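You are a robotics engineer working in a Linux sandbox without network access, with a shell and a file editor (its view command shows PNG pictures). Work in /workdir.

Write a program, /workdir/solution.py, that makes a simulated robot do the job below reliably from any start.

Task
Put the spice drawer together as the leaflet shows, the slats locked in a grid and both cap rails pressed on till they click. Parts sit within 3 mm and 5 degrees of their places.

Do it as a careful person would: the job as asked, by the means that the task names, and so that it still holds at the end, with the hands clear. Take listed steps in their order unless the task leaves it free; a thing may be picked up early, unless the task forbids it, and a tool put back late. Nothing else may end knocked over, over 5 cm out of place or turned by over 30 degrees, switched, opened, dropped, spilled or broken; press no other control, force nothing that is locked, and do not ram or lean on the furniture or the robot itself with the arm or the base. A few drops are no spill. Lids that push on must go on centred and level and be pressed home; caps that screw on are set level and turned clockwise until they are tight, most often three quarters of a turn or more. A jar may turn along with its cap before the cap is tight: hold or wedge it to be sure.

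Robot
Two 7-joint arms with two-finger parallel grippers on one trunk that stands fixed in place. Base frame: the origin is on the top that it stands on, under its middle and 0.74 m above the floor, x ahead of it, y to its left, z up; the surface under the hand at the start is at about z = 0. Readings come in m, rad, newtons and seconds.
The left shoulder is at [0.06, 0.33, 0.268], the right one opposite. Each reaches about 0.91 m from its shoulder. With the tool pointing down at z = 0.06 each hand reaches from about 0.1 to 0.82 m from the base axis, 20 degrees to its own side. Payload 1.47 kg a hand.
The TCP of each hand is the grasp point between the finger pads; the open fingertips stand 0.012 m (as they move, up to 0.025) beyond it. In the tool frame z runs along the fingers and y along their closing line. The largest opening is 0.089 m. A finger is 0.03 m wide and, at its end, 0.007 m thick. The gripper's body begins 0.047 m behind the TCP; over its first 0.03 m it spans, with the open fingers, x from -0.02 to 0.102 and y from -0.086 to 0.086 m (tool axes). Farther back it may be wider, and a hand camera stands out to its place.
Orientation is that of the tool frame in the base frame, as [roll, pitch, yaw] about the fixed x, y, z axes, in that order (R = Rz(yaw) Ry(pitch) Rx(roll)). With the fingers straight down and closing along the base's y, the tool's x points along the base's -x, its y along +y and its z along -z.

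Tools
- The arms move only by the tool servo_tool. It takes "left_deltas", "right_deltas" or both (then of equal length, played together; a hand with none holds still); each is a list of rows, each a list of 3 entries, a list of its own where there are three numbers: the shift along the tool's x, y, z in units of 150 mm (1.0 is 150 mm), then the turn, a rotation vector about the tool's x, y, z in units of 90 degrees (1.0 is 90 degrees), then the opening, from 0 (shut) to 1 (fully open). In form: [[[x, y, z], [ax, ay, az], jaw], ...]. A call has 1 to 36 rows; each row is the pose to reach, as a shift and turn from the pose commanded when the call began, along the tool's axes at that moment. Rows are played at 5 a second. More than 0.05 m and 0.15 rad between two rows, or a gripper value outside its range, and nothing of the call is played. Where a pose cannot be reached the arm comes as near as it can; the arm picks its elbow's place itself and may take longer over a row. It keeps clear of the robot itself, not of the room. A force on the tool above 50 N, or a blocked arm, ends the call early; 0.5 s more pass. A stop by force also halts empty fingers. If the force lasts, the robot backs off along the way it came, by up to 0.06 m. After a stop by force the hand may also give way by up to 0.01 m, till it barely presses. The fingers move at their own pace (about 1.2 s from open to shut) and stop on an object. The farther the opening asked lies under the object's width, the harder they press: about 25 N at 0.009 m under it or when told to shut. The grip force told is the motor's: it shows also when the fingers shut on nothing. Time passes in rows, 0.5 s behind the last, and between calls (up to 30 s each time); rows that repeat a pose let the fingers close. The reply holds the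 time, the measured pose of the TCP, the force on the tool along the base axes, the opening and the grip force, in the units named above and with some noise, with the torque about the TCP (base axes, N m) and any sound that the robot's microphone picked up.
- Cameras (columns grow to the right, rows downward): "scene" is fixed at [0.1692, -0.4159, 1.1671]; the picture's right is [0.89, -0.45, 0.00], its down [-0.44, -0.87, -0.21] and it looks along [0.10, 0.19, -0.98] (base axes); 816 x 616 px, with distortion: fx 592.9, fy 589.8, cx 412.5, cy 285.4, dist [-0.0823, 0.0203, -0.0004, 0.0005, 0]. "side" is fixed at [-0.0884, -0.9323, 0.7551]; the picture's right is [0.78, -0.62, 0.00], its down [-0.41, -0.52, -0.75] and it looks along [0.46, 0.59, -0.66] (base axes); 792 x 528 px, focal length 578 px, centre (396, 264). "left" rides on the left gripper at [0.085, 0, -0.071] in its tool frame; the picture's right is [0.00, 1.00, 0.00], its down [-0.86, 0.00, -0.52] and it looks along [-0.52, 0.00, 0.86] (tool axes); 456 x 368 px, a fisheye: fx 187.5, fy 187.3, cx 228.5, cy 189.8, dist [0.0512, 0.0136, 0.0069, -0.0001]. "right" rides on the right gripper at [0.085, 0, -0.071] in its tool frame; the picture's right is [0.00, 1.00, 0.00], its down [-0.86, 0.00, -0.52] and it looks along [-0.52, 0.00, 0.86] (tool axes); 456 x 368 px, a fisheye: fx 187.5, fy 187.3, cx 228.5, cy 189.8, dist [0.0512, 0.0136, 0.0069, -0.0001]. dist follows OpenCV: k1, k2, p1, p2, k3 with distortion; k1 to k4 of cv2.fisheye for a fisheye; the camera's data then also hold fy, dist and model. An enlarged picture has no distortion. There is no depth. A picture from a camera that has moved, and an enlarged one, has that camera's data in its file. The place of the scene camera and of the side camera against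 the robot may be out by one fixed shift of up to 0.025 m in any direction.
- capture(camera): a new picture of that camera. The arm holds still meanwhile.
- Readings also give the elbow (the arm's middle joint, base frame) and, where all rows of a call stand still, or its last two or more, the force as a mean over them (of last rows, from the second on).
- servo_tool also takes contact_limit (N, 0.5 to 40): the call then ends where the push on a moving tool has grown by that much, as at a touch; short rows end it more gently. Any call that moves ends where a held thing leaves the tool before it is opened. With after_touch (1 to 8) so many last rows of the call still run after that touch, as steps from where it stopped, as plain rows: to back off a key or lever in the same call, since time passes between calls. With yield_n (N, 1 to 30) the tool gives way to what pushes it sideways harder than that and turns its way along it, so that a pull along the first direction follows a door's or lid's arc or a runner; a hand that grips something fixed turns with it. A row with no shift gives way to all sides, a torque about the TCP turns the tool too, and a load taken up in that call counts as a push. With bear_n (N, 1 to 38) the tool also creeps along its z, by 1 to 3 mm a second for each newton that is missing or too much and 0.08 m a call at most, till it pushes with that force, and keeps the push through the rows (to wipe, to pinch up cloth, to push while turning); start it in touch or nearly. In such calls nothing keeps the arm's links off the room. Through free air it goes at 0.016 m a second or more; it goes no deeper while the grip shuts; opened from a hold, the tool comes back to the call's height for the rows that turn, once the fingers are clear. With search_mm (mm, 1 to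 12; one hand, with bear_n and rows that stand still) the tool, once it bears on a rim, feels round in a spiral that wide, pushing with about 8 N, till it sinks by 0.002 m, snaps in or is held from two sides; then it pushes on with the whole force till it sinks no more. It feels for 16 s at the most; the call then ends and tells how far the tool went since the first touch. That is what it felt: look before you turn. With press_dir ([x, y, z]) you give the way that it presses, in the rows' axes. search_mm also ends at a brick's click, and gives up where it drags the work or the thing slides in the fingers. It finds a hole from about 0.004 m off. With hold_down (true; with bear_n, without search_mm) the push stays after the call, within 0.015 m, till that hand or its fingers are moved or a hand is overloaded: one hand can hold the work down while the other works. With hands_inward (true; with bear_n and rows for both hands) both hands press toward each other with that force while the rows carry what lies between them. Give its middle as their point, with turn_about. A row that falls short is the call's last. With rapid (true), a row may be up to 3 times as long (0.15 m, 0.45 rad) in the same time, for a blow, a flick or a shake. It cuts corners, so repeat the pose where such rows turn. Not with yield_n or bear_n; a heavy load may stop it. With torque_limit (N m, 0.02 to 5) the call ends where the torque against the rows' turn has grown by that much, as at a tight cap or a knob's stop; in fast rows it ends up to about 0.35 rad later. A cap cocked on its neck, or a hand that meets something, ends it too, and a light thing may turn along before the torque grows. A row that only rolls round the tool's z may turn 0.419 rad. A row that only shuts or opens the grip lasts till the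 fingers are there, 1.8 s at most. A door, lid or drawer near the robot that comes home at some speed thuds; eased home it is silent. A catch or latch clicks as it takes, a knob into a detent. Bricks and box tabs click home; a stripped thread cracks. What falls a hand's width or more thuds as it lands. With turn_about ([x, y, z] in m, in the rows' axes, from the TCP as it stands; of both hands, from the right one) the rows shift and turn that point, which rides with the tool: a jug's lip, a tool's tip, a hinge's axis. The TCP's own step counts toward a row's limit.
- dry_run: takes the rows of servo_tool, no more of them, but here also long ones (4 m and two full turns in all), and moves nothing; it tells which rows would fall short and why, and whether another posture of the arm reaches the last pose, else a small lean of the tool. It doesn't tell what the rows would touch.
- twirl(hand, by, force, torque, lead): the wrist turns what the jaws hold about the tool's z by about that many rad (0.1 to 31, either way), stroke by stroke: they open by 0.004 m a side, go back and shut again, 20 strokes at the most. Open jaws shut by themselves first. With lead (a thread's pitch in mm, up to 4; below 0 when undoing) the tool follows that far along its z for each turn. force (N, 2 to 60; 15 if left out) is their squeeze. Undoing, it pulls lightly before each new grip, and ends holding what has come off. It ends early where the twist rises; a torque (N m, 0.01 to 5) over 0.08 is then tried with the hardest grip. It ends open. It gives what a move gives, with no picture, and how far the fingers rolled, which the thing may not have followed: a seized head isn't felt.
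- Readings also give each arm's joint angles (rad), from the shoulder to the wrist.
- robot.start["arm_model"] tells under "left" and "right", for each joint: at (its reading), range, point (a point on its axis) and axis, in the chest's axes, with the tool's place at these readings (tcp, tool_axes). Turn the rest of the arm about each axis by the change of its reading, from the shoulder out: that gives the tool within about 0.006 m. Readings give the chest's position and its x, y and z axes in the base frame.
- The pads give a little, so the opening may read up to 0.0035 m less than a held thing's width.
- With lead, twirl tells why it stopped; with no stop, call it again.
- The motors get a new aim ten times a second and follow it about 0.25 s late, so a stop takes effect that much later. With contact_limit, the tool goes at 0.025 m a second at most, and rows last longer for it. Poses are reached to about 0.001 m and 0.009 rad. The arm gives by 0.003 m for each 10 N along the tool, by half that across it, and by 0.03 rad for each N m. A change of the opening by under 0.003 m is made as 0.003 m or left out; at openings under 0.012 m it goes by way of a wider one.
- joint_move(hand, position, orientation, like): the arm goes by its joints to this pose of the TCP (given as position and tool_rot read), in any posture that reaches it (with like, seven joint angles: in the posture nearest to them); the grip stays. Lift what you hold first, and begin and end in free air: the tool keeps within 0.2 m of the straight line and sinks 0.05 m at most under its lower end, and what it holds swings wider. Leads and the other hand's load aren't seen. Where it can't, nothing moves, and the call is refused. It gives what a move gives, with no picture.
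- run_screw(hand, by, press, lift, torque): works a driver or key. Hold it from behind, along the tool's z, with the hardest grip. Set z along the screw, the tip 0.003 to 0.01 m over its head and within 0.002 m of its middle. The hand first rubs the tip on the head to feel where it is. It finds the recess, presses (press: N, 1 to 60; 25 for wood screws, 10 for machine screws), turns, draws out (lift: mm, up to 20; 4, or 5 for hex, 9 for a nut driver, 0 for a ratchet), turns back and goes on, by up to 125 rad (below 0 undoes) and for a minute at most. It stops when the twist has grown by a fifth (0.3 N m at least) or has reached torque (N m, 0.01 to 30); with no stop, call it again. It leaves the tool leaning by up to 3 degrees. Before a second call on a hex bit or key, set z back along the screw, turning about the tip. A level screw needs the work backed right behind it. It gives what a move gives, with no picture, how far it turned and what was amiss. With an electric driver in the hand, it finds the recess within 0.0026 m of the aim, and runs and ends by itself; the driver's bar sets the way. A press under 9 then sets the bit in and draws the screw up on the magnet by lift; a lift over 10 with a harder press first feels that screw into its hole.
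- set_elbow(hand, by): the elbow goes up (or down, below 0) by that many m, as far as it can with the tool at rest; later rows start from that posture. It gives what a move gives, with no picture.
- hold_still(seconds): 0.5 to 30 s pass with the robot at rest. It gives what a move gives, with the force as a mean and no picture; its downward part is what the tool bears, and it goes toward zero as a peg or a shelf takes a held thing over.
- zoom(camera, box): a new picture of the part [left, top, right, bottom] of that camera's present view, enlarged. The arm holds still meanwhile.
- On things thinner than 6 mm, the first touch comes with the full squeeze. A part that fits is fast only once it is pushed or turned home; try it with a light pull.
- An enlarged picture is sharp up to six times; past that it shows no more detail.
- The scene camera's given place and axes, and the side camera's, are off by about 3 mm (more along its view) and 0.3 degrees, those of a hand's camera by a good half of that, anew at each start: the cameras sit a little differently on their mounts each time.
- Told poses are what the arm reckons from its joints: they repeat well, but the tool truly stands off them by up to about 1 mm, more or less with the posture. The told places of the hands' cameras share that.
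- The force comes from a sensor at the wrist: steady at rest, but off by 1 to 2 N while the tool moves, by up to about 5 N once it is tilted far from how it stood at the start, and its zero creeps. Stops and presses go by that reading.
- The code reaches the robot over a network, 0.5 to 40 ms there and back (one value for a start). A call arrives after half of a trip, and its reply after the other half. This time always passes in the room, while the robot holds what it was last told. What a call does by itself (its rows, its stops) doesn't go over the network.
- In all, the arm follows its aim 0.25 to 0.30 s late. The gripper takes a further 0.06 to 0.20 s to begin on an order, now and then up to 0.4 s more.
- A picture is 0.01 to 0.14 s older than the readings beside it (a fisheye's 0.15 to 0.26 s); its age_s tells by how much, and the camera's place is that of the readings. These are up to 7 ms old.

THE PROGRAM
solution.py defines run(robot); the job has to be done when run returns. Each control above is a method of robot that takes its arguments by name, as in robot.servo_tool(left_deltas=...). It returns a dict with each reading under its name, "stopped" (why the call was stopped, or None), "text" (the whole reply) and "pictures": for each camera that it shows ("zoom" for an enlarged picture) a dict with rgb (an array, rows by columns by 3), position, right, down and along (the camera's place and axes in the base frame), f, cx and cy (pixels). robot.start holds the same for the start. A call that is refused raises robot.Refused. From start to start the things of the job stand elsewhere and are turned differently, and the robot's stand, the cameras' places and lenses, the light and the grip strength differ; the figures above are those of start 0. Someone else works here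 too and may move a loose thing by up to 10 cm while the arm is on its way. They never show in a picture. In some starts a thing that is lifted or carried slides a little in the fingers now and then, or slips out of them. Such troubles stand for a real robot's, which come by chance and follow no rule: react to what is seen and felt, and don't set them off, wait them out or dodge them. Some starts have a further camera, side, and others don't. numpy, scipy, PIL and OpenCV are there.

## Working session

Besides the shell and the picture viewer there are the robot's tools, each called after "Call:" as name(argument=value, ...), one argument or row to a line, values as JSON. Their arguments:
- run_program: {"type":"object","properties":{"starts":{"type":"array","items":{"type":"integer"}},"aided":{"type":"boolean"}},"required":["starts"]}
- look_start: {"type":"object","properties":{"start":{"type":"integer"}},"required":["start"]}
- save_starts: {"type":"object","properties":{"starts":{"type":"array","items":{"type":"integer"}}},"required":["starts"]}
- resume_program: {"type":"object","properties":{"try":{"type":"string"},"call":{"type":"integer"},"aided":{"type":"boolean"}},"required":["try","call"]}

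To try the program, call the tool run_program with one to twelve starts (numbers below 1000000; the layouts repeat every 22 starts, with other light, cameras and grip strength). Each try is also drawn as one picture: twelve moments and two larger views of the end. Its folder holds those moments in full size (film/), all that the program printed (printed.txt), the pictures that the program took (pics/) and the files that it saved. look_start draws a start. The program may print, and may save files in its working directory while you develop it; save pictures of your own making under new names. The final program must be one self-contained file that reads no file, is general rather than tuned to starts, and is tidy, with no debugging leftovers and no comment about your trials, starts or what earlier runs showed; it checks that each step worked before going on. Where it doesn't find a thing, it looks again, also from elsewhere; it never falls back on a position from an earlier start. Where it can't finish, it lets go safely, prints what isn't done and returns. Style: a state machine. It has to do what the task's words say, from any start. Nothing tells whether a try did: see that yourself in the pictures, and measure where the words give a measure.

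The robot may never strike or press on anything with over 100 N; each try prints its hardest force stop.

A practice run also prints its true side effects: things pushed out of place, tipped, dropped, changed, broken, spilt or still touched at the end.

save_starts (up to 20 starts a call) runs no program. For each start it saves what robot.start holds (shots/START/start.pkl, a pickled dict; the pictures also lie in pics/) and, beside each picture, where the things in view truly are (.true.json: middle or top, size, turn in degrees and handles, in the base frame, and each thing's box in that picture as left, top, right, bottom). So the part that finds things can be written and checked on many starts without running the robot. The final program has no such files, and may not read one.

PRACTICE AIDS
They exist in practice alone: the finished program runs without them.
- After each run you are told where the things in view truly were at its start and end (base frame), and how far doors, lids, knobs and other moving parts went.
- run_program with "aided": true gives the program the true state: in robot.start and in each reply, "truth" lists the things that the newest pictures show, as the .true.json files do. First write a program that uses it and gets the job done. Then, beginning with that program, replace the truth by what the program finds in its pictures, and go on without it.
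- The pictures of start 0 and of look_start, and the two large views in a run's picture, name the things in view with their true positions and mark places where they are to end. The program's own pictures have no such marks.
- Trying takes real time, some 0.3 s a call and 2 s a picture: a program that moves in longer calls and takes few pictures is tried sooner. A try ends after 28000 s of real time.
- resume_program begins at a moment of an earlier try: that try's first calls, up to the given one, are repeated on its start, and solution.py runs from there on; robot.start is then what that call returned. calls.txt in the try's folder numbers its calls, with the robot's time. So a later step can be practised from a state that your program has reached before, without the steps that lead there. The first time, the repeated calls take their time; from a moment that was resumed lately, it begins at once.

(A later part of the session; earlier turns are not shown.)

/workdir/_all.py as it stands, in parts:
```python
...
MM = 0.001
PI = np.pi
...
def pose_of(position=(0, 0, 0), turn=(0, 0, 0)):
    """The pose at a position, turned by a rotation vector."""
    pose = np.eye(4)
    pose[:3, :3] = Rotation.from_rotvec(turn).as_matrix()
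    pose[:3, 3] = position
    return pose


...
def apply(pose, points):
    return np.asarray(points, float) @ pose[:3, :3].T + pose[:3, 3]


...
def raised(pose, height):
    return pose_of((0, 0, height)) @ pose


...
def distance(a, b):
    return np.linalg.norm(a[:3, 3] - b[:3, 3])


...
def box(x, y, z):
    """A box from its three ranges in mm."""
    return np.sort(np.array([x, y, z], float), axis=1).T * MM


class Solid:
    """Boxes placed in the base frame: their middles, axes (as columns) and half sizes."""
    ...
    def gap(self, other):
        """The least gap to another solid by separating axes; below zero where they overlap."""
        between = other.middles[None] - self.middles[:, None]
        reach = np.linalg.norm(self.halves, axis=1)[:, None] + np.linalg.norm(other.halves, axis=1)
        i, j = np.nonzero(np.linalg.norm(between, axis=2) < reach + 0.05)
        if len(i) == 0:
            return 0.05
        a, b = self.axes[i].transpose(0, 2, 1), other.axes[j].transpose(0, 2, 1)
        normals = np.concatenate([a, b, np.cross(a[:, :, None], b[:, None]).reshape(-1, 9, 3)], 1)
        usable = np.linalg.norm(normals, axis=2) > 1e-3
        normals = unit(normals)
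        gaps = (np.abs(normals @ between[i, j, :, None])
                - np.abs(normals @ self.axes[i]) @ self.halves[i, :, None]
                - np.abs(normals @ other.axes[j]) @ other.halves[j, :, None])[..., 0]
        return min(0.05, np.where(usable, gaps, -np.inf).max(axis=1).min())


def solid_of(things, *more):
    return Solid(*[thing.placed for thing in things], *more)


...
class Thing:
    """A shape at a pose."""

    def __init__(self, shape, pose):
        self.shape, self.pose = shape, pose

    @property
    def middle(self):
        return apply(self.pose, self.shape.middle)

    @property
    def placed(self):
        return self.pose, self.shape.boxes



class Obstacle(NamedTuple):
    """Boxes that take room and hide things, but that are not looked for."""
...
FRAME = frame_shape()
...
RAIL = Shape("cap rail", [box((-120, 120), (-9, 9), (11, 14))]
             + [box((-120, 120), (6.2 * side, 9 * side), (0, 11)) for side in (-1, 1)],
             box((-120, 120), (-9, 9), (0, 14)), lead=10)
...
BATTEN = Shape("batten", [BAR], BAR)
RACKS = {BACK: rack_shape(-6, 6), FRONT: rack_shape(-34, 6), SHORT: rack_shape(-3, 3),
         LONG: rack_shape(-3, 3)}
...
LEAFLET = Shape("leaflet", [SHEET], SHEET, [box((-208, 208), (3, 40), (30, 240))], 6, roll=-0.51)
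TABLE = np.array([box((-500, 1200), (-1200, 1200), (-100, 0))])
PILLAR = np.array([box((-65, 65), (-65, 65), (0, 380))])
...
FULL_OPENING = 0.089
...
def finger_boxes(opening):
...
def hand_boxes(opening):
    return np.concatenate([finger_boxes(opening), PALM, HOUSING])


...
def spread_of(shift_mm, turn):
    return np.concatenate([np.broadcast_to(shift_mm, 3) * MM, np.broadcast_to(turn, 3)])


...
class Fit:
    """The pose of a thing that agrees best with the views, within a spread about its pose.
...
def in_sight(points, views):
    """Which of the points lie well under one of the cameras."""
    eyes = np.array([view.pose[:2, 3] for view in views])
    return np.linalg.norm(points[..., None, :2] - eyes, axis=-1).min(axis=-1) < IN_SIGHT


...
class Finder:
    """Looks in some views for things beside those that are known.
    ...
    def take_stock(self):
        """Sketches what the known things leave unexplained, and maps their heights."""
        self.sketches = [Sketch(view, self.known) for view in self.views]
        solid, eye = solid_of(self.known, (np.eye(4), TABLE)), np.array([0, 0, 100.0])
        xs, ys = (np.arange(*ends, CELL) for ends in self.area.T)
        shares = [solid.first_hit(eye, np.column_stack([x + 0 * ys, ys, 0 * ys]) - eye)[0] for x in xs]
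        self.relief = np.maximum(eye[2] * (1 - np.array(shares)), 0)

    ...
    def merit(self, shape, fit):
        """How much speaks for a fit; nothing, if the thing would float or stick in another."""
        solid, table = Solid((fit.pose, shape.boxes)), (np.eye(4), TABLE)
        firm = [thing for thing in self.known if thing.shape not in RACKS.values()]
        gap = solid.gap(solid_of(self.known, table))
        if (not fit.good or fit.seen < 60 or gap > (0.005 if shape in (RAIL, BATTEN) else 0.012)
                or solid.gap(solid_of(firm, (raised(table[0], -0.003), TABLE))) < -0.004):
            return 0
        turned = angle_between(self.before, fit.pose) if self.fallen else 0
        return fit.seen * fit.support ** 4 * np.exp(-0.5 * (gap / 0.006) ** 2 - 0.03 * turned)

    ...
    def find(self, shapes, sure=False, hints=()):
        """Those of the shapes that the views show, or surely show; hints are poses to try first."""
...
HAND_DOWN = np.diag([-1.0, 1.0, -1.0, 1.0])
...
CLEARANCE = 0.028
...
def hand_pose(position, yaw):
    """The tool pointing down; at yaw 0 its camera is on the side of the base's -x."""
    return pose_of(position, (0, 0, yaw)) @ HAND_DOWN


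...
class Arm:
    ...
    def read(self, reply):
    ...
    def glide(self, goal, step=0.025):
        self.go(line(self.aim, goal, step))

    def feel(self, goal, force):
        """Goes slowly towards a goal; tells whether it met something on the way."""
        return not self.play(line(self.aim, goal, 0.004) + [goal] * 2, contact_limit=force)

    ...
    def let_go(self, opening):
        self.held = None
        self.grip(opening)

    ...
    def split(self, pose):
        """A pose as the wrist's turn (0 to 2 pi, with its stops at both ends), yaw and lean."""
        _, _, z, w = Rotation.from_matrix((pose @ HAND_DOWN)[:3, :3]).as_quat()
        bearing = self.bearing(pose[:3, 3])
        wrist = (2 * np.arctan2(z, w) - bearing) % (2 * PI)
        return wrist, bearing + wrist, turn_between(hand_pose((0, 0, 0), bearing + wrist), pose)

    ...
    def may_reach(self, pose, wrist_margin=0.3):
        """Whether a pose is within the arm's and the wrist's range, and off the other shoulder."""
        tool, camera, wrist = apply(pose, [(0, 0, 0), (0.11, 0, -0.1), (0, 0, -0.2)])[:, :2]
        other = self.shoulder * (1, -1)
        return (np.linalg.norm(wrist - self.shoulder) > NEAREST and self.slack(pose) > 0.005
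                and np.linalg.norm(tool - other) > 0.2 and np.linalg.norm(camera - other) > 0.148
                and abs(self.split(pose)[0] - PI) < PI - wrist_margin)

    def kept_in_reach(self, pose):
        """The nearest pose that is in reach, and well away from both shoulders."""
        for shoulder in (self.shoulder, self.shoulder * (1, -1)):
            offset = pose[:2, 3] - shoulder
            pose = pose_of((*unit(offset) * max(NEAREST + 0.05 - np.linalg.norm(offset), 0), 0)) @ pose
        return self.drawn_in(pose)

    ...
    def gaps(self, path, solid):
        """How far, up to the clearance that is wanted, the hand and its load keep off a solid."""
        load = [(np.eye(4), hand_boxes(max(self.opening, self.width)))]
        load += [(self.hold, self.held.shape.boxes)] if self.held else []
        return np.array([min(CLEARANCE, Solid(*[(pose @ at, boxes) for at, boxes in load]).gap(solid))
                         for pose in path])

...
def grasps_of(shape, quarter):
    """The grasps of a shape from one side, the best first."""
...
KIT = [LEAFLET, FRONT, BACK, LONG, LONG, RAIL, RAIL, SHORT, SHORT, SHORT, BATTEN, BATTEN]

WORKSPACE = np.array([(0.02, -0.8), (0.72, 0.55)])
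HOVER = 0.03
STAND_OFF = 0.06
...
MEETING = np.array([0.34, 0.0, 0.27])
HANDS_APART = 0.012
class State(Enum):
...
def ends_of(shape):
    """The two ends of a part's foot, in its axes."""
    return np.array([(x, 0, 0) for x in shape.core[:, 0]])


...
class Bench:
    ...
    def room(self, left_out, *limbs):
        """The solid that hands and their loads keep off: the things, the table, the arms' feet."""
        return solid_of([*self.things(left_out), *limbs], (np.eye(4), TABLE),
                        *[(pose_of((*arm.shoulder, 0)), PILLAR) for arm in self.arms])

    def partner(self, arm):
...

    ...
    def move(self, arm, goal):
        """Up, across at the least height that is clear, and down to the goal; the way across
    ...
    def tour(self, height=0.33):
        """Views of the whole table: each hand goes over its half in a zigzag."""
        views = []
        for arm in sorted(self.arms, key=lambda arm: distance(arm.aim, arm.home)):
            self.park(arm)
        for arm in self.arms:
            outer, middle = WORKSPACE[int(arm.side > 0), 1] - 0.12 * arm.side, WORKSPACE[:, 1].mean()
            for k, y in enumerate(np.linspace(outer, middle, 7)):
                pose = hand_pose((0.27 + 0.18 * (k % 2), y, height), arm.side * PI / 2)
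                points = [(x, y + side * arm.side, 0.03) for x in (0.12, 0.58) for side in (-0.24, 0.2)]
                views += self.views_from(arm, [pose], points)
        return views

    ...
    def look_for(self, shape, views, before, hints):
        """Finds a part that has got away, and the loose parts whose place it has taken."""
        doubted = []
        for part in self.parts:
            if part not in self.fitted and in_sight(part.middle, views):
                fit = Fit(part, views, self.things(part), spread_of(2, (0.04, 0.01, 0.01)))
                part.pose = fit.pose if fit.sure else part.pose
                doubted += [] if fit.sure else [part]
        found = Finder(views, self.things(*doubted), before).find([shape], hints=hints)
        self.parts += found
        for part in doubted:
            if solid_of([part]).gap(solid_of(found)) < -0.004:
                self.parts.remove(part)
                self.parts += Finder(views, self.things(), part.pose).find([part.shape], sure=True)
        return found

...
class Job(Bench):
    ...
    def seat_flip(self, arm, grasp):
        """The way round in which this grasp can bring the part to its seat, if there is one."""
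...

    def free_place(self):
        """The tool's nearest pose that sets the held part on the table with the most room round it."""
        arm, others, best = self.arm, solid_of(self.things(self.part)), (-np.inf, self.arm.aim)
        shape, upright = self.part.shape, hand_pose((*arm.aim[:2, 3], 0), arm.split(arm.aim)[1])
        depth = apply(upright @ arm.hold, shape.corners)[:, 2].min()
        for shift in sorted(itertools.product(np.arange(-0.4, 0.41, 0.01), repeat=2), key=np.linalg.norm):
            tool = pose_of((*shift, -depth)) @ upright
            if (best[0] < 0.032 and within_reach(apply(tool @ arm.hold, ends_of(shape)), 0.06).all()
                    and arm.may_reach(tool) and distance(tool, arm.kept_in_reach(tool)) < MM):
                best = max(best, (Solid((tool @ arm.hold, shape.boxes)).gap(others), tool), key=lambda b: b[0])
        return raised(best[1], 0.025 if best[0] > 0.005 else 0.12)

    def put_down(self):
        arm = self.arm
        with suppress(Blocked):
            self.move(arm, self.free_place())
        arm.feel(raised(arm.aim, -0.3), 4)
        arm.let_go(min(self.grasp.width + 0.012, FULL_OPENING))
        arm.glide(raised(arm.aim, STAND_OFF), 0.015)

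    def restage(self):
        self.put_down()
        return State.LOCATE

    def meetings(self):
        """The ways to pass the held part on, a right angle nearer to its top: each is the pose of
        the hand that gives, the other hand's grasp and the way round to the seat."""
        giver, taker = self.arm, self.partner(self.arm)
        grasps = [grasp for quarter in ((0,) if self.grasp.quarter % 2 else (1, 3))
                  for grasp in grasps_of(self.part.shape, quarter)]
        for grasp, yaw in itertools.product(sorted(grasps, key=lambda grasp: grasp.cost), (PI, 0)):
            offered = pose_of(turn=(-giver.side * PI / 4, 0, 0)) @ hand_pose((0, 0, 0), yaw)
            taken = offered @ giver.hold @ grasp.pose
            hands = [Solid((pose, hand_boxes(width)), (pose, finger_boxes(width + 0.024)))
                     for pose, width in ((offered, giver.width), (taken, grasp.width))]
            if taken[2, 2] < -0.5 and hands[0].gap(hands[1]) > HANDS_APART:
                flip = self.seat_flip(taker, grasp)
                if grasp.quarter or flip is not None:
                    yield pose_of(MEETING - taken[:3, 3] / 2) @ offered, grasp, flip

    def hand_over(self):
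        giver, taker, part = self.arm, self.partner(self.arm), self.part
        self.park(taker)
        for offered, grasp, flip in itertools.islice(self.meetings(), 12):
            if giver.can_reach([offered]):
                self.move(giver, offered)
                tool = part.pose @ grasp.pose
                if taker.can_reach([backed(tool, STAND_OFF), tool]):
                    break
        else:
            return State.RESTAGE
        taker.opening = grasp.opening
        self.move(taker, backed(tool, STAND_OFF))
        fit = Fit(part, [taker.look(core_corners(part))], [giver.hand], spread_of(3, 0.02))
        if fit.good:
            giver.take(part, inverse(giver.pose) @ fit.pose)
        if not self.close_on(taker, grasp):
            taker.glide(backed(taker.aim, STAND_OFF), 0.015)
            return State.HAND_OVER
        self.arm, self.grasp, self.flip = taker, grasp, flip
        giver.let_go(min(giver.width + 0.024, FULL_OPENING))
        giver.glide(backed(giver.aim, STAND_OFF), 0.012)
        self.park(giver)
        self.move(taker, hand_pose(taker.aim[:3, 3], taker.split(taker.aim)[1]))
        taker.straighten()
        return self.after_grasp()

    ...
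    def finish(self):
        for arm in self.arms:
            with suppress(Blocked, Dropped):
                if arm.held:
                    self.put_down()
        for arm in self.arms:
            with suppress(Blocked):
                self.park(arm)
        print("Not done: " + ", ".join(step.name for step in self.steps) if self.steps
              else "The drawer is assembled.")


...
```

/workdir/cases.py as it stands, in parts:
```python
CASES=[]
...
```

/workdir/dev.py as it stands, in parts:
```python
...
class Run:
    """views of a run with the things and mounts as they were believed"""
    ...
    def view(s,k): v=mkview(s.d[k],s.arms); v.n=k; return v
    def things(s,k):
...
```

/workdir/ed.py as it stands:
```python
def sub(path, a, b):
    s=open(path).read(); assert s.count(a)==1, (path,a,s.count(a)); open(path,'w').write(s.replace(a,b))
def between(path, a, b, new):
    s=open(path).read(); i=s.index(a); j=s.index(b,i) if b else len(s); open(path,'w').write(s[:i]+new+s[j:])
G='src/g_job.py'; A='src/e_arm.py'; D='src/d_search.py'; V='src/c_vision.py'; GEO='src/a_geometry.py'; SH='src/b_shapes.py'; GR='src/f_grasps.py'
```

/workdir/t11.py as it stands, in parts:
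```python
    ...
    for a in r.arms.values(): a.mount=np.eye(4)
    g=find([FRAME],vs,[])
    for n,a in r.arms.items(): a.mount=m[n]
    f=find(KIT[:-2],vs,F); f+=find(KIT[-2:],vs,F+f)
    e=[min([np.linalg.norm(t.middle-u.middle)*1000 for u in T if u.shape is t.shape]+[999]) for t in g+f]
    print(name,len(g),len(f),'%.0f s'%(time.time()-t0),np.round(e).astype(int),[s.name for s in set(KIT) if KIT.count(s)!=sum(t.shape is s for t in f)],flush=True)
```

```bash
cd /workdir && sed -n 295,337p runs/024_start11/log.txt | cut -c1-330 | awk '!(/no reach/ && c++>2) && !(/dry:/ && d++>2)'; echo; awk 'NR>=775 && NR<=830' runs/024_start2/log.txt | cut -c1-260 | grep -v "^      "; cat /tmp/a.txt /tmp/b.txt | sort -n
```

```text
    FORCED DROP 21 21 (287.3 -180.1 120.6 | 0.32 -0.06 90.01)
    ** Dropped ['(280.3 560.2 329.6 | -179.97 0.23 0.00)', '(287.6 -146.2 172.7 | -179.68 0.17 90.01)']
SEARCH [the near long slat] call 535 t=1071 cpu=105
    fit frame v105-111 (315.3 -180.6 0.0 | 0.00 -0.00 0.12) step [ 0.7 -0.1  0.   0.  -0.   1.2] sup 0.54 end 0.48 n 3034 ev 568
    fit long slat v105-111 (281.9 -180.7 14.5 | 4.65 -1.13 90.89) step [ -0.5  -2.2   6.4  81.3 -19.2  14.1] sup 0.30 end 0.29 n 1365 ev -70
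    fit long slat v105-111 (327.6 -427.1 -0.6 | 5.03 -1.00 -0.43) step [ -3.3   4.2  -5.5  88.9 -13.8  -7.4] sup 0.13 end 0.15 n 1705 ev -381
    fit long slat v105-111 (284.1 -172.3 76.2 | 90.67 7.92 -89.85) step [ -0.3  -0.6   0.3 -81.4  -7.6 -30.5] sup 0.75 end 0.63 n 2014 ev 813
    fit long slat v105-111 (230.1 -172.3 75.6 | -89.55 8.03 -89.86) step [-0.1  0.  -0.  -3.9  0.2  1.8] sup 0.64 end 0.30 n 1976 ev 564
LOCATE [the near long slat] call 555 t=1103 cpu=119
    fit long slat v112-112 (284.3 -171.4 75.2 | 89.79 7.95 -89.80) step [ -0.7  -0.7  -0.2 -15.5   1.   -0.5] sup 0.83 end 0.70 n 187 ev 90
PICK [the near long slat] call 558 t=1120 cpu=119
      0.0 [-0.3  -0.1  -0.8   0.06 -0.05 -0.01]
    grasp right q 3 along -70 open 78 w 53.6 (-70.0 12.1 27.0 | 90.00 0.00 0.00)
HAND_OVER [the near long slat] call 564 t=1130 cpu=119
    dry: right hand would fall short: row 6, 7, 8 (row 6: joint 7 at its end (1 is at the shoulder); short by 0.006 m and 1.169 rad; another posture of the arm reaches the last pose)
    no reach right ['(392.7 -13.4 265.2 | 135.00 0.00 180.00)']
    dry: right hand would fall short: row 6, 7, 8 (row 6: joint 7 at its end (1 is at the shoulder); short by 0.006 m and 1.169 rad; another posture of the arm reaches the last pose)
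    no reach right ['(395.2 -13.4 265.2 | 135.00 0.00 180.00)']
    dry: right hand would fall short: row 6, 7, 8 (row 6: joint 7 at its end (1 is at the shoulder); short by 0.006 m and 1.169 rad; another posture of the arm reaches the last pose)
    no reach right ['(390.2 -13.4 265.2 | 135.00 0.00 180.00)']
    grasp right q 3 along -70 open 78 w 53.6 (-70.0 12.1 27.0 | 90.00 0.00 0.00)
RESTAGE [the near long slat] call 576 t=1130 cpu=119
    ! right stopped in row 34 (right hand): the force on the tool passed its limit at 59 N (the readings are from after the stop); the commanded pose is now the measured one
LOCATE [the near long slat] call 581 t=1149 cpu=124
DISLODGE [the near long slat] call 581 t=1149 cpu=127

SEARCH [the near long slat] call 872 t=1687 cpu=357
    fit frame v162-168 (314.2 -179.7 -0.0 | 0.00 -0.00 -0.07) step [-0.7 -0.  -0.   0.  -0.   0.1] sup 0.53 end 0.52 n 2531 ev 448
    fit long slat v162-168 (281.4 -180.1 2.3 | -0.21 -1.27 89.81) step [ -1.   -0.7  -5.8  -3.7 -22.1  -2.3] sup 0.24 end 0.28 n 995 ev -106
    fit long slat v162-168 (250.9 -381.0 18.6 | -57.24 7.51 178.17) step [ 2.2 -1.   0.3 -0.7 26.5  5.1] sup 0.18 end 0.28 n 435 ev -76
    fit long slat v162-168 (351.9 10.9 33.5 | -123.59 0.69 -179.89) step [ 0.4  1.   1.3 37.3 10.8 -4.4] sup 0.51 end 0.58 n 1889 ev 310
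    fit long slat v162-168 (351.9 10.9 33.3 | -123.30 0.57 -179.88) step [-1.5  0.   0.1  5.1  1.1 -1.8] sup 0.52 end 0.58 n 1884 ev 311
    fit long slat v162-168 (352.3 -34.1 3.8 | 56.45 0.59 -179.90) step [ 0.   0.2  0.2 -4.4 -0.  -0.4] sup 0.40 end 0.31 n 1677 ev 88
    fit long slat v162-168 (351.9 11.0 35.2 | -129.05 0.61 -179.89) step [ -1.   -1.   -0.7 -40.    3.2   2.7] sup 0.51 end 0.56 n 2054 ev 323
    fit long slat v162-168 (351.9 11.0 35.3 | -129.10 0.64 -179.89) step [-1.5 -0.1 -0.1 -0.9 -0.2  0.3] sup 0.51 end 0.56 n 2055 ev 323
    fit long slat v162-168 (352.3 -30.7 2.1 | 50.75 0.65 -179.88) step [ 0.1  0.6  0.7 -2.7  0.3 -0. ] sup 0.41 end 0.32 n 1855 ev 106
    fit long slat v162-168 (351.9 10.8 33.0 | -123.26 0.69 -179.84) step [-0.8 -4.5 -2.7 78.5  4.8 -7.2] sup 0.51 end 0.58 n 1871 ev 307
    fit long slat v162-168 (351.9 10.9 33.1 | -122.86 0.54 -179.84) step [-1.5 -0.3 -0.1  7.   1.3 -2.1] sup 0.52 end 0.58 n 1848 ev 305
    fit long slat v162-168 (352.3 -34.1 3.8 | 56.54 0.65 -179.87) step [ 0.   0.3  0.4 -3.4 -0.8  0.2] sup 0.40 end 0.31 n 1671 ev 87
    fit long slat v162-168 (352.0 10.9 33.2 | 123.23 -0.42 0.11) step [-0.3  0.7  0.1 -8.1  3.7  6.1] sup 0.52 end 0.58 n 1884 ev 311
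    fit long slat v162-168 (351.9 10.9 33.1 | 122.88 -0.48 0.15) step [-1.5  0.1  0.  -6.1  1.2  0.5] sup 0.52 end 0.58 n 1859 ev 308
    fit long slat v162-168 (352.3 -34.1 3.8 | -56.49 -0.50 0.09) step [-0.  -0.2  0.3  5.  -0.6 -1.4] sup 0.40 end 0.31 n 1677 ev 88
    fit long slat v162-168 (351.6 11.0 31.9 | -128.54 2.57 178.61) step [  0.3  -4.4  -2.9  55.4  14.7 -11.2] sup 0.43 end 0.49 n 1894 ev 157
    fit long slat v162-168 (351.7 10.8 33.3 | -123.97 1.25 -179.85) step [ -1.9  -3.3  -0.7  78.8  -8.  -34.4] sup 0.51 end 0.56 n 1891 ev 294
    fit long slat v162-168 (352.2 -34.0 3.6 | 56.27 0.98 -179.85) step [ 0.1  0.3  0.2  4.3 -2.6  3.9] sup 0.40 end 0.31 n 1676 ev 86
    fit long slat v162-168 (352.4 10.8 33.9 | -129.09 -0.97 179.91) step [ -1.4  -6.2   1.3  84.7 -34.1  20.9] sup 0.49 end 0.53 n 2058 ev 294
    fit long slat v162-168 (352.0 11.0 35.2 | -129.10 0.27 -179.92) step [ -1.6  -0.9  -0.9  -0.  -16.   15. ] sup 0.51 end 0.55 n 2060 ev 321
    fit long slat v162-168 (352.2 -30.7 2.1 | 50.75 0.43 -179.91) step [ 0.   0.7  0.8 -2.7  1.7 -2. ] sup 0.41 end 0.32 n 1856 ev 105
    fit long slat v162-168 (351.9 10.8 32.8 | -123.41 0.69 -179.85) step [ -0.5 -10.3  -2.7 122.6   3.2  -6.6] sup 0.51 end 0.57 n 1876 ev 307
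    fit long slat v162-168 (351.9 10.9 33.1 | -122.87 0.55 -179.84) step [-1.5 -0.5 -0.3  9.5  1.2 -2.1] sup 0.52 end 0.58 n 1848 ev 305
    fit long slat v162-168 (352.3 -34.1 3.7 | 56.50 0.66 -179.88) step [ 0.   0.5  0.5 -1.4 -0.7  0.2] sup 0.40 end 0.31 n 1673 ev 88
    fit long slat v162-168 (351.8 10.8 33.4 | 124.08 -0.76 0.09) step [  -0.4    5.4    0.9 -168.6   -5.3   -6.3] sup 0.51 end 0.57 n 1904 ev 311
    fit long slat v162-168 (351.9 10.9 33.3 | 123.35 -0.60 0.12) step [ -1.5   0.2   0.1 -12.7  -1.1  -2.6] sup 0.51 end 0.58 n 1886 ev 311
    fit long slat v162-168 (352.3 -34.0 3.7 | -56.35 -0.69 0.11) step [-0.  -0.3  0.2 -7.4  0.3  1.1] sup 0.40 end 0.31 n 1688 ev 89
    fit long slat v162-168 (352.3 -30.6 2.3 | -50.47 -0.71 0.13) step [   0.8   -3.9   -1.8 -165.   -30.7    9. ] sup 0.41 end 0.32 n 1853 ev 107
    fit long slat v162-168 (352.3 -30.7 2.4 | -50.67 -0.66 0.13) step [-1.5 -0.  -0.  -3.4  0.4  0.7] sup 0.41 end 0.32 n 1857 ev 106
    fit long slat v162-168 (351.9 11.0 35.5 | 129.14 -0.68 0.12) step [ 0.1 -0.7  0.8 -6.8 -0.4 -0.4] sup 0.51 end 0.56 n 2058 ev 322
    fit long slat v162-168 (351.6 10.9 34.7 | -129.12 1.89 -179.75) step [ -0.4  -3.7   2.2  35.7   4.1 -40.4] sup 0.49 end 0.54 n 1994 ev 275
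    fit long slat v162-168 (351.8 11.0 35.2 | -129.08 0.92 -179.86) step [ -1.4  -0.4  -0.4   0.7  12.2 -12.1] sup 0.51 end 0.56 n 2056 ev 321
    fit long slat v162-168 (352.3 -30.7 2.1 | 50.75 0.83 -179.84) step [ 0.1  0.6  0.7 -3.  -0.7  1.3] sup 0.41 end 0.32 n 1861 ev 105
    fit long slat v162-168 (351.6 13.6 17.9 | -134.53 3.83 -179.81) step [ -0.6  -0.3  -0.9 -58.4  -4.8 -14.1] sup 0.34 end 0.29 n 1508 ev -9
    fit long slat v162-168 (351.7 13.9 20.0 | -136.91 3.18 -179.82) step [  1.5  -0.2  -1.7 -41.7   8.3  -7.8] sup 0.35 end 0.29 n 1513 ev 2
    fit long slat v162-168 (353.4 -22.4 -20.4 | 42.20 3.06 -179.85) step [  0.6  -0.6  -0.3 -15.4  -1.8   1.1] sup 0.36 end 0.26 n 1323 ev 9
    fit long slat v162-168 (351.8 13.8 19.2 | -133.94 2.53 -179.90) step [  0.3  -1.2  -1.7 -70.3 -12.8  -7.2] sup 0.35 end 0.30 n 1527 ev 3
    fit long slat v162-168 (351.7 14.0 21.1 | -136.45 2.15 -179.90) step [ -1.4  -0.   -1.5 -43.7   4.7  -4.7] sup 0.36 end 0.30 n 1528 ev 10
    fit long slat v162-168 (353.3 -22.4 -19.5 | 42.30 2.10 -179.90) step [  0.   -1.1  -0.6 -22.   -0.7   0.5] sup 0.36 end 0.26 n 1323 ev 12
LOCATE [the near long slat] call 892 t=1718 cpu=378
    dry: right hand would fall short: row 6, 7 (row 6: joint 7 at its end (1 is at the shoulder); short by 0.011 m and 1.693 rad; another posture of the arm reaches the last pose)
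    no reach right ['(421.8 56.7 74.4 | 129.10 -0.27 0.08)', '(422.0 10.1 36.6 | 129.10 -0.27 0.08)']
    dry: right hand would fall short: row 6, 7 (row 6: joint 7 at its end (1 is at the shoulder); short by 0.011 m and 1.71 rad; another posture of the arm reaches the last pose)
    no reach right ['(426.8 56.7 74.5 | 129.10 -0.27 0.08)', '(427.0 10.1 36.6 | 129.10 -0.27 0.08)']
    dry: right hand would fall short: row 6, 7 (row 6: joint 7 at its end (1 is at the shoulder); short by 0.011 m and 1.676 rad; another posture of the arm reaches the last pose)
    no reach right ['(416.8 56.7 74.4 | 129.10 -0.27 0.08)', '(417.0 10.1 36.6 | 129.10 -0.27 0.08)']
    dry: right hand would fall short: row 6, 7 (row 6: joint 7 at its end (1 is at the shoulder); short by 0.012 m and 1.728 rad; another posture of the arm reaches the last pose)
    no reach right ['(431.8 56.7 74.5 | 129.10 -0.27 0.08)', '(432.0 10.1 36.6 | 129.10 -0.27 0.08)']
    dry: right hand would fall short: row 6, 7 (row 6: joint 7 at its end (1 is at the shoulder); short by 0.011 m and 1.658 rad; another posture of the arm reaches the last pose)
    no reach right ['(411.8 56.7 74.4 | 129.10 -0.27 0.08)', '(412.0 10.1 36.6 | 129.10 -0.27 0.08)']
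    fit long slat v169-169 (352.6 12.3 34.0 | -125.18 0.22 -179.67) step [-0.7  1.4  0.8 68.4 -2.8 -3.3] sup 0.54 end 0.43 n 229 ev 45
PICK [the near long slat] call 900 t=1746 cpu=379
    grasp right q 2 along -70 open 30 w 6.0 (-70.0 -0.0 1.2 | -0.00 0.00 0.00)
HAND_OVER [the near long slat] call 906 t=1756 cpu=379
0 023_start2 23 back panel (328.2 22.1 21.7 | 49.65 -0.13 179.91) err [0. 2. 1.] sup 0.70 0.70 fits 7 32s moved [] lost 0
1 023_start2 30 back panel (328.2 22.2 20.9 | 49.27 -0.02 179.92) err [0. 2. 1.] sup 0.70 0.69 fits 7 33s moved [] lost 0
2 023_start2 37 back panel (328.0 21.1 21.0 | 50.71 0.02 179.92) err [0. 1. 0.] sup 0.68 0.71 fits 12 46s moved [] lost 0
3 023_start7 23 back panel (345.2 25.4 24.3 | 49.31 2.23 -177.25) err [0. 1. 1.] sup 0.68 0.66 fits 8 26s moved [] lost 0
4 023_start7 30 back panel (345.4 25.5 23.7 | 49.01 2.21 -177.20) err [0. 1. 1.] sup 0.70 0.67 fits 8 30s moved [] lost 0
5 023_start7 37 back panel (345.3 24.6 22.8 | 50.61 2.03 -177.21) err [ 0.  1. -1.] sup 0.63 0.59 fits 12 51s moved [] lost 0
6 023_start11 23 back panel (309.9 21.9 21.8 | 49.20 0.42 179.99) err [-0.  1.  2.] sup 0.70 0.70 fits 7 31s moved [] lost 0
7 023_start11 30 back panel (309.9 21.7 20.9 | 49.04 0.23 179.99) err [-0.  1.  1.] sup 0.71 0.70 fits 7 26s moved [] lost 0
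8 023_start11 37 back panel (310.3 21.2 20.8 | 50.61 0.41 -179.87) err [0. 1. 0.] sup 0.69 0.73 fits 12 41s moved [] lost 0
9 023_start9 23 back panel (328.2 -3.7 28.4 | 89.52 0.02 178.92) err [-1. -1. -0.] sup 0.72 0.83 fits 7 25s moved [] lost 0
10 023_start9 30 back panel (328.1 -3.9 28.4 | 89.89 -0.06 178.92) err [-1. -1. -1.] sup 0.70 0.83 fits 7 31s moved [] lost 0
11 023_start9 37 back panel (328.2 -2.9 31.8 | 94.63 -0.21 179.06) err [-1. -0.  0.] sup 0.64 0.71 fits 12 43s moved [] lost 0
12 023_start6 23 back panel (361.1 -29.9 5.1 | 49.80 0.21 179.83) err [0. 1. 1.] sup 0.67 0.69 fits 7 32s moved [] lost 0
13 023_start6 30 back panel (361.7 -30.6 5.1 | 49.30 0.24 179.87) err [ 1. -0.  1.] sup 0.73 0.70 fits 7 33s moved [] lost 0
14 023_start4 37 front (328.7 -504.0 9.7 | -67.17 -0.54 1.40) err None sup 0.79 0.79 fits 7 29s moved [] lost 0
15 023_start4 44 front (328.8 -503.9 9.1 | -67.23 -0.53 1.39) err None sup 0.80 0.83 fits 7 30s moved [] lost 0
16 023_start4 51 front (328.9 -504.7 10.0 | -68.21 -0.32 1.43) err None sup 0.70 0.65 fits 11 50s moved [] lost 0
17 017_start5 28 front (331.1 -505.8 9.3 | -67.82 -0.12 0.15) err None sup 0.81 0.80 fits 7 33s moved [] lost 0
18 017_start23 28 front (332.0 -467.2 42.0 | 78.97 -0.01 -1.05) err None sup 0.67 0.71 fits 7 28s moved [] lost 0
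19 024_start6 23 back panel NONE fits 56 best 0.75 42s moved [] lost 0
20 024_start6 30 back panel (330.1 6.3 23.0 | -32.24 0.16 179.90) err [-0. -0. -0.] sup 0.67 0.66 fits 8 31s moved [] lost 0
21 024_start6 37 back panel NONE fits 35 best 0.67 38s moved [] lost 0
22 024_start6 44 back panel NONE fits 39 best 0.73 35s moved [] lost 0
23 024_start6 51 back panel (330.4 5.9 23.1 | -32.25 0.02 179.91) err [ 0. -1. -0.] sup 0.62 0.63 fits 12 40s moved [] lost 0
24 024_start6 65 back panel NONE fits 19 best 0.74 28s moved [] lost 0
25 024_start6 72 back panel NONE fits 39 best 0.73 33s moved [] lost 0
26 024_start6 79 back panel (330.3 5.8 22.8 | -32.28 0.11 179.90) err [ 0. -1. -1.] sup 0.62 0.63 fits 12 36s moved [] lost 0
27 024_start11 113 long slat NONE fits 14 best 0.37 25s moved [] lost 0
28 024_start11 120 long slat NONE fits 36 best 0.49 34s moved [] lost 0
29 024_start11 127 long slat (487.7 -191.0 5.7 | -29.40 -0.25 90.03) err [-43. -26.  26.] sup 0.48 0.31 fits 38 54s moved [] lost 0
30 024_start11 141 long slat NONE fits 26 best 0.52 29s moved [] lost 0
31 024_start11 155 long slat NONE fits 38 best 0.73 50s moved [] lost 0
32 024_start2 148 long slat (352.4 11.0 34.3 | -125.28 0.30 179.79) err [ 0. -0.  1.] sup 0.55 0.63 fits 30 31s moved [] lost 0
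```

View /workdir/start0/pics/000_scene.png

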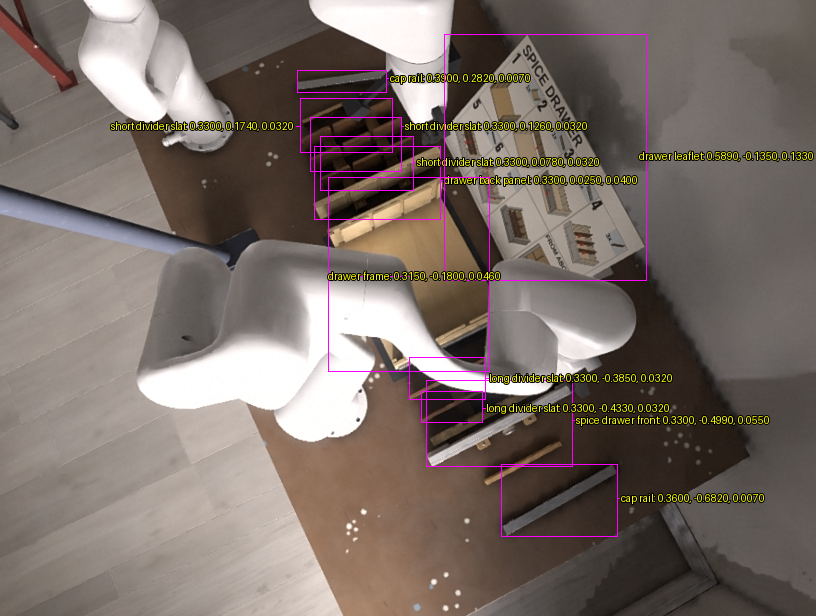

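```bash
cd /workdir && sleep 100; cat /tmp/a.txt /tmp/b.txt | sort -n | tail -9; python - <<'EOF'
from dev import *
from cases import CASES
for n in (0,4,9,19,22,35,36,37,38,39):
    run,a,b,name,mid=CASES[n]; r=Run('runs/'+run); vs=[r.view(k) for k in range(a,b)]; T=r.things(a)
    out=[]
    for t in T:
        if t.shape in (*RACKS,RAIL) and in_sight(t.middle,vs):
            f=Fit(t,vs,[u for u in T if u is not t],spread_of(2,(0.04,0.01,0.01))); out.append('%s %.0f: %.2f %.2f d%.0f'%(t.shape.name[:5],t.middle[1]*1000,f.support,f.end_support,np.abs(apply(f.pose,t.shape.core)-apply(t.pose,t.shape.core)).max()*1000))
    print(n,out)
EOF
```

```text
28 024_start11 120 long slat NONE fits 36 best 0.49 34s moved [] lost 0
29 024_start11 127 long slat (487.7 -191.0 5.7 | -29.40 -0.25 90.03) err [-43. -26.  26.] sup 0.48 0.31 fits 38 54s moved [] lost 0
30 024_start11 141 long slat NONE fits 26 best 0.52 29s moved [] lost 0
31 024_start11 155 long slat NONE fits 38 best 0.73 50s moved [] lost 0
32 024_start2 148 long slat (352.4 11.0 34.3 | -125.28 0.30 179.79) err [ 0. -0.  1.] sup 0.55 0.63 fits 30 31s moved [] lost 0
33 024_start2 177 cap rail (258.6 -623.7 2.5 | -4.59 0.08 -20.03) err [-0. -0.  2.] sup 0.67 0.45 fits 5 34s moved [] lost 0
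34 024_start2 185 cap rail (258.3 -622.6 2.3 | -2.18 0.16 159.94) err [-1.  0.  1.] sup 0.69 0.46 fits 30 36s moved [] lost 0
35 024_start4 37 front (354.6 -386.7 49.8 | 84.67 0.05 0.09) err None sup 0.72 0.78 fits 17 50s moved [] lost 1
36 024_start4 51 front (354.9 -386.5 50.2 | 84.85 0.21 0.11) err None sup 0.66 0.70 fits 17 80s moved [] lost 1
0 ['short 78: 0.29 0.21 d5', 'short 174: 0.56 0.68 d1', 'short 126: 0.64 0.64 d1']
4 ['cap r 270: 0.78 0.71 d3', 'short 174: 0.59 0.70 d1', 'short 78: 0.27 0.19 d4', 'short 126: 0.72 0.68 d1']
9 ['short 172: 0.57 0.75 d2', 'short 77: 0.62 0.62 d0', 'short 125: 0.66 0.70 d1']
19 ['cap r 298: 0.75 0.69 d2', 'short 174: 0.54 0.72 d1', 'short 78: 0.65 0.63 d1', 'short 126: 0.60 0.67 d1']
22 ['short 174: 0.56 0.69 d1', 'short 78: 0.73 0.70 d1', 'short 126: 0.59 0.65 d1']
35 ['long  -384: 0.65 0.44 d2', 'long  -432: 0.06 0.08 d3', 'cap r -618: 0.78 0.79 d3', 'back  -181: 0.63 0.50 d2']
36 ['long  -384: 0.53 0.51 d2', 'long  -432: 0.11 0.12 d3', 'cap r 316: 0.71 0.60 d1', 'cap r -618: 0.75 0.67 d2', 'short 126: 0.64 0.65 d1', 'short 78: 0.67 0.70 d1', 'short 174: 0.63 0.69 d0', 'back  -181: 0.67 0.56 d1']
37 ['long  -385: 0.29 0.30 d5', 'long  -433: 0.23 0.12 d4', 'cap r -638: 0.68 0.73 d2', 'back  -179: 0.62 0.49 d2']
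38 ['cap r 325: 0.68 0.66 d2', 'short 172: 0.61 0.52 d1', 'short 77: 0.71 0.62 d0', 'short 125: 0.22 0.18 d3']
39 ['cap r 325: 0.69 0.64 d3', 'short 172: 0.61 0.53 d1', 'short 77: 0.71 0.63 d0', 'short 125: 0.21 0.18 d2']
```

```bash
cd /workdir && python - <<'EOF'
from ed import *
sub(G,'''                part.pose = fit.pose if fit.sure else part.pose
                doubted += [] if fit.sure else [part]
''','''                if fit.good:
                    part.pose = fit.pose
                else:
                    doubted.append(part)
''')
sub(G,"WORKSPACE = np.array([(0.02, -0.8), (0.72, 0.55)])\n","TOURS = {\"left\": (0.43, -0.125), \"right\": (-0.68, -0.125)}\nWORKSPACE = np.array([(0.14, -0.72), (0.66, 0.38)])\n")
sub(G,'''            outer, middle = WORKSPACE[int(arm.side > 0), 1] - 0.12 * arm.side, WORKSPACE[:, 1].mean()
            for k, y in enumerate(np.linspace(outer, middle, 7)):''','''            for k, y in enumerate(np.linspace(*TOURS[arm.name], 7)):''')
sub(G,'''        return solid_of([*self.things(left_out), *limbs], (np.eye(4), TABLE),
                        *[(pose_of((*arm.shoulder, 0)), PILLAR) for arm in self.arms])
''','''        return solid_of([*self.things(left_out), *limbs, *[arm.foot for arm in self.arms], TABLE])
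''')
sub(A,'''    @property
    def upper_arm(self):''','''    @property
    def foot(self):
        return Obstacle(pose_of((*self.shoulder, 0)), PILLAR)

    @property
    def upper_arm(self):''')
sub(SH,"TABLE = np.array([box((-500, 1200), (-1200, 1200), (-100, 0))])","TABLE = Obstacle(np.eye(4), np.array([box((-500, 1200), (-1200, 1200), (-100, 0))]))")
sub(D,"solid, eye = solid_of(self.known, (np.eye(4), TABLE)), np.array([0, 0, 100.0])","solid, eye = solid_of([*self.known, TABLE]), np.array([0, 0, 100.0])")
between(D,"        solid, table = Solid((fit.pose, shape.boxes))","            return 0",'''        solid, table = Solid((fit.pose, shape.boxes)), (raised(TABLE.pose, -0.003), TABLE.boxes)
        firm = [thing for thing in self.known if thing.shape not in RACKS.values()]
        gap = solid.gap(solid_of([*self.known, TABLE]))
        if (not fit.good or fit.seen < 60 or gap > (0.005 if shape in (RAIL, BATTEN) else 0.012)
                or solid.gap(solid_of(firm, table)) < -0.004):
''')
between(G,"    def free_place(self):","    def hand_over(self):",'''    def free_place(self):
        """The tool's nearest pose over a place on the table with room for its load and itself."""
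        arm, shape, best = self.arm, self.part.shape, (0, self.arm.aim)
        others = solid_of(self.things(self.part) + [each.foot for each in self.arms])
        depth, yaw = apply(HAND_DOWN @ arm.hold, shape.corners)[:, 2].min(), arm.split(arm.aim)[1]
        spots = np.array(list(itertools.product(*[np.arange(*ends, 0.015) for ends in WORKSPACE.T],
                                                np.arange(-2, 3) * PI / 4)))
        for x, y, turn in sorted(spots, key=lambda spot: np.linalg.norm(spot * (1, 1, 0.1) - (*arm.aim[:2, 3], 0))):
            tool = hand_pose((x, y, -depth), yaw + turn)
            ends = apply(tool @ arm.hold, ends_of(shape))[:, :2]
            if (best[0] < CLEARANCE and (ends == np.clip(ends, *WORKSPACE)).all() and arm.may_reach(tool, 0.5)
                    and distance(raised(tool, 0.15), arm.kept_in_reach(raised(tool, 0.15))) < MM):
                best = max(best, (arm.gaps([tool], others)[0], raised(tool, 0.025)), key=lambda b: b[0])
        return best[1]

    def put_down(self):
        arm = self.arm
        arm.feel(raised(arm.aim, -0.3), 4)
        arm.let_go(min(self.grasp.width + 0.012, FULL_OPENING))
        arm.glide(raised(arm.aim, STAND_OFF), 0.015)

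    def restage(self):
        self.move(self.arm, self.free_place())
        self.put_down()
        return State.LOCATE

    def meetings(self):
        """The ways to pass the held part on, a right angle nearer to its top: each is the pose of
        the hand that gives, the other hand's grasp and the way round to the seat."""
        giver, taker, ways = self.arm, self.partner(self.arm), {}
        grasps = [grasp for quarter in ((0,) if self.grasp.quarter % 2 else (1, 3))
                  for grasp in grasps_of(self.part.shape, quarter)]
        for grasp, yaw in itertools.product(sorted(grasps, key=lambda grasp: grasp.cost), (PI, 0)):
            offered = pose_of(turn=(-giver.side * PI / 4, 0, 0)) @ hand_pose((0, 0, 0), yaw)
            taken, kind = offered @ giver.hold @ grasp.pose, (grasp.quarter, grasp.pose[0, 0] > 0)
            hands = [Solid((pose, hand_boxes(width)), (pose, finger_boxes(width + 0.024)))
                     for pose, width in ((offered, giver.width), (taken, grasp.width))]
            if kind not in ways and taken[2, 2] < -0.5 and hands[0].gap(hands[1]) > HANDS_APART:
                flip = self.seat_flip(taker, grasp)
                if grasp.quarter or flip is not None:
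                    ways[kind] = pose_of(-taken[:3, 3] / 2) @ offered, grasp, flip
        for turn, (offered, grasp, flip) in itertools.product((0, 0.5, -0.5, 1, -1), ways.values()):
            offered = pose_of(MEETING, (0, 0, turn)) @ offered
            if giver.may_reach(offered) and taker.may_reach(offered @ giver.hold @ grasp.pose):
                yield offered, grasp, flip

''')
sub(G,"in itertools.islice(self.meetings(), 12):","in self.meetings():")
sub(G,'''            with suppress(Blocked, Dropped):
                if arm.held:
                    self.put_down()
''','''            with suppress(Blocked, Dropped):
                if arm.held:
                    with suppress(Blocked):
                        self.move(arm, self.free_place())
                    self.put_down()
''')
s=open('t11.py').read().replace("g=find([FRAME],vs,[])","g=Finder(vs,[]).find([FRAME])").replace("f=find(KIT[:-2],vs,F); f+=find(KIT[-2:],vs,F+f)","""fi=Finder(vs,F); f=fi.find(KIT[:-2],True); rest=list(KIT[:-2]); [rest.remove(t.shape) for t in f]; n1=len(f); f+=fi.find(rest); f+=Finder(vs,F+f).find(KIT[-2:])""").replace("len(g),len(f),","len(g),n1,len(f),"); open('t11.py','w').write(s)
EOF
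cat kin.py | head -70; cat t17.py; grep -n TABLE src/*.py drop.py t17.py t18.py | cut -c1-150
```

```text
import pickle, numpy as np
from scipy.spatial.transform import Rotation as Rot
from scipy.optimize import least_squares
from lib import down
S=pickle.load(open('shots/0/start.pkl','rb'))
def fk(hand,q,pts=False):
    m=S['arm_model'][hand]; R=np.eye(3); t=np.zeros(3); P=[]
    for a,p,d in zip(m['axis'],m['point'],np.array(q)-m['at']):
        a=np.array(a)/np.linalg.norm(a); r=Rot.from_rotvec(a*d).as_matrix(); p=np.array(p)
        P.append(R@p+t+[0,0,0.268])
        t=t+R@(p-r@p); R=R@r
    out=R@m['tcp']+t+[0,0,0.268], R@np.array(m['tool_axes']).T
    return out+(np.array(P),) if pts else out
def ik(hand,p,R,q0,w=0.0005):
    rg=np.array(S['arm_model'][hand]['range'])
    def f(q):
        a,b=fk(hand,q); return np.r_[a-p,0.3*Rot.from_matrix(b@R.T).as_rotvec(),w*(q[2]-q0[2])]
    s=least_squares(f,np.clip(q0,rg[:,0]+.01,rg[:,1]-.01),bounds=(rg[:,0],rg[:,1]))
    return s.x,np.linalg.norm(s.fun[:6])
if __name__=='__main__':
    np.set_printoptions(precision=3,suppress=True,linewidth=150)
    print(fk('right',[-0.134,-0.855,0.04,2.658,0.031,1.339,-0.113]))
    print(fk('right',[-0.244,-1.89,0.166,3.163,0.234,1.571,-0.236]))
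    for z in (0.08,0.1,0.13,0.16,0.19,0.22,0.26):
        for p in ([0.2,-0.18,z],[0.315,-0.32,z],[0.26,-0.33,z]):
            q,e=ik('right',np.array(p),down(np.pi/2),np.array([0.5,-0.8,0,2.7,0,1.3,2.])); print(p,q,round(e,4))
    for p in ([0.33,-0.48,0.1],[0.33,-0.385,0.06],[0.315,-0.32,0.1],[0.2,-0.18,0.1]):
        q,e=ik('left',np.array(p),down(np.pi),np.array([1,0.8,0,1,0,1.3,1.])); print('L',p,q,round(e,4))
from dev import *
import drop, dev
class FR:
    Refused=KeyError
    start=pickle.load(open('shots/0/start.pkl','rb'))
Arm.can_reach=lambda s,p: True
Bench.park=lambda s,a: None
def jobs(seed):
    D=pickle.load(open(f'drops_{seed}.pkl','rb')); cur=None
    for run,done,k,q in D:
        if run!=cur: st=drop.stages(run); cur=run
        T,part,hov=st[done]; j=Job(FR); j.frame=T[0]; j.part=Thing(part.shape,q); T=[j.part if t is part else t for t in T]
        j.parts=[t for t in T[1:] if t.shape in (*RACKS,RAIL)]; j.fixtures=[t for t in T[1:] if t not in j.parts]
        j.steps=STEPS[done:]
        for s in STEPS[:done]:
            p=min((t for t in j.parts if t.shape is s.shape and t is not j.part),key=lambda t:distance(t.pose,j.frame.pose@s.seat)); j.fitted[p]=inverse(j.frame.pose)@p.pose
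        j.part.pose=raised(q,0.0005)
        yield (run,done,k),j
if __name__=='__main__':
    from collections import defaultdict
    if '-n' in sys.argv: dev.SLANTS=[(0,0)]
    C=defaultdict(Counter)
    for key,j in jobs(sys.argv[1]):
        t0=time.time(); ok=j.plan()
        kind='NONE' if not ok else 'q%d%s%s'%(j.grasp.quarter,'' if j.flip is not None or j.grasp.quarter else 'r','')
        if not ok:
            P=list(j.pushes()); p=any(x[0] for x in P)
            if p: kind='push'; ok=True
            elif sum(t.shape is j.part.shape and t not in j.fitted for t in j.parts)>1: kind='other'
            if not p and P: kind+='+stir'
        C[j.part.shape.name+(' lift' if key[2]<4 else ' carry')][kind]+=1
        if not ok or '-v' in sys.argv: print(key,j.part.shape.name,show(j.part.pose),kind,'%.0fs'%(time.time()-t0),flush=True)
    for k,c in C.items(): print(k,dict(c))
src/b_shapes.py:72:TABLE = Obstacle(np.eye(4), np.array([box((-500, 1200), (-1200, 1200), (-100, 0))]))
src/d_search.py:133:        solid, eye = solid_of([*self.known, TABLE]), np.array([0, 0, 100.0])
src/d_search.py:203:        solid, table = Solid((fit.pose, shape.boxes)), (raised(TABLE.pose, -0.003), TABLE.boxes)
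src/d_search.py:205:        gap = solid.gap(solid_of([*self.known, TABLE]))
src/g_job.py:87:        return solid_of([*self.things(left_out), *limbs, *[arm.foot for arm in self.arms], TABLE])
drop.py:21:    A=pts(Shape('s',list(bx),bx[0],spacing=5))-c; W=Solid(*[(t.pose,simple(t.shape)) for t in world],(np.eye(4),TABLE))
```

```bash
cd /workdir && cat /tmp/a.txt /tmp/b.txt | sort -n | tail -4; (python t14.py 19 21 24 37 39 > /tmp/a.txt 2>&1 &  python t14.py 22 25 35 38 40 > /tmp/b.txt 2>&1; wait);  cat /tmp/a.txt /tmp/b.txt | sort -n
```

```text
36 024_start4 51 front (354.9 -386.5 50.2 | 84.85 0.21 0.11) err None sup 0.66 0.70 fits 17 80s moved [] lost 1
37 024_start7 44 front (384.9 -440.9 18.7 | -50.69 4.39 -1.08) err None sup 0.77 0.74 fits 31 105s moved [] lost 2
38 024_start9 38 back panel (335.8 96.6 28.1 | 33.88 -1.90 178.23) err None sup 0.51 0.41 fits 64 64s moved [] lost 0
40 024_start9 52 back panel NONE fits 24 best 0.76 42s moved [] lost 0
39 024_start9 66 back panel (335.1 96.5 28.6 | 33.88 -2.69 178.35) err None sup 0.51 0.42 fits 64 54s moved [] lost 0
19 024_start6 23 back panel (330.0 6.4 23.7 | -32.64 -0.05 179.97) err [ 0. -0.  0.] sup 0.66 0.65 fits 8 35s moved [] lost 0
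21 024_start6 37 back panel NONE fits 27 best 0.67 32s moved [] lost 0
22 024_start6 44 back panel (330.8 5.5 24.0 | -32.46 0.04 -179.99) err [ 1. -1.  1.] sup 0.76 0.71 fits 7 36s moved [] lost 0
24 024_start6 65 back panel NONE fits 27 best 0.74 29s moved [] lost 0
25 024_start6 72 back panel (330.7 5.6 24.1 | -32.45 0.04 179.99) err [ 1. -1.  1.] sup 0.72 0.69 fits 7 27s moved [] lost 0
35 024_start4 37 front (354.6 -386.7 49.8 | 84.63 0.06 0.10) err None sup 0.76 0.79 fits 17 48s moved [] lost 1
37 024_start7 44 front (384.9 -440.9 18.7 | -50.69 4.39 -1.08) err None sup 0.77 0.74 fits 31 74s moved [] lost 2
38 024_start9 38 back panel (335.8 96.6 28.1 | 33.88 -1.90 178.23) err None sup 0.51 0.41 fits 64 43s moved [] lost 0
39 024_start9 66 back panel (335.1 96.5 28.6 | 33.88 -2.69 178.35) err None sup 0.51 0.42 fits 64 44s moved [] lost 0
40 024_start9 52 back panel NONE fits 24 best 0.76 43s moved [] lost 0
```

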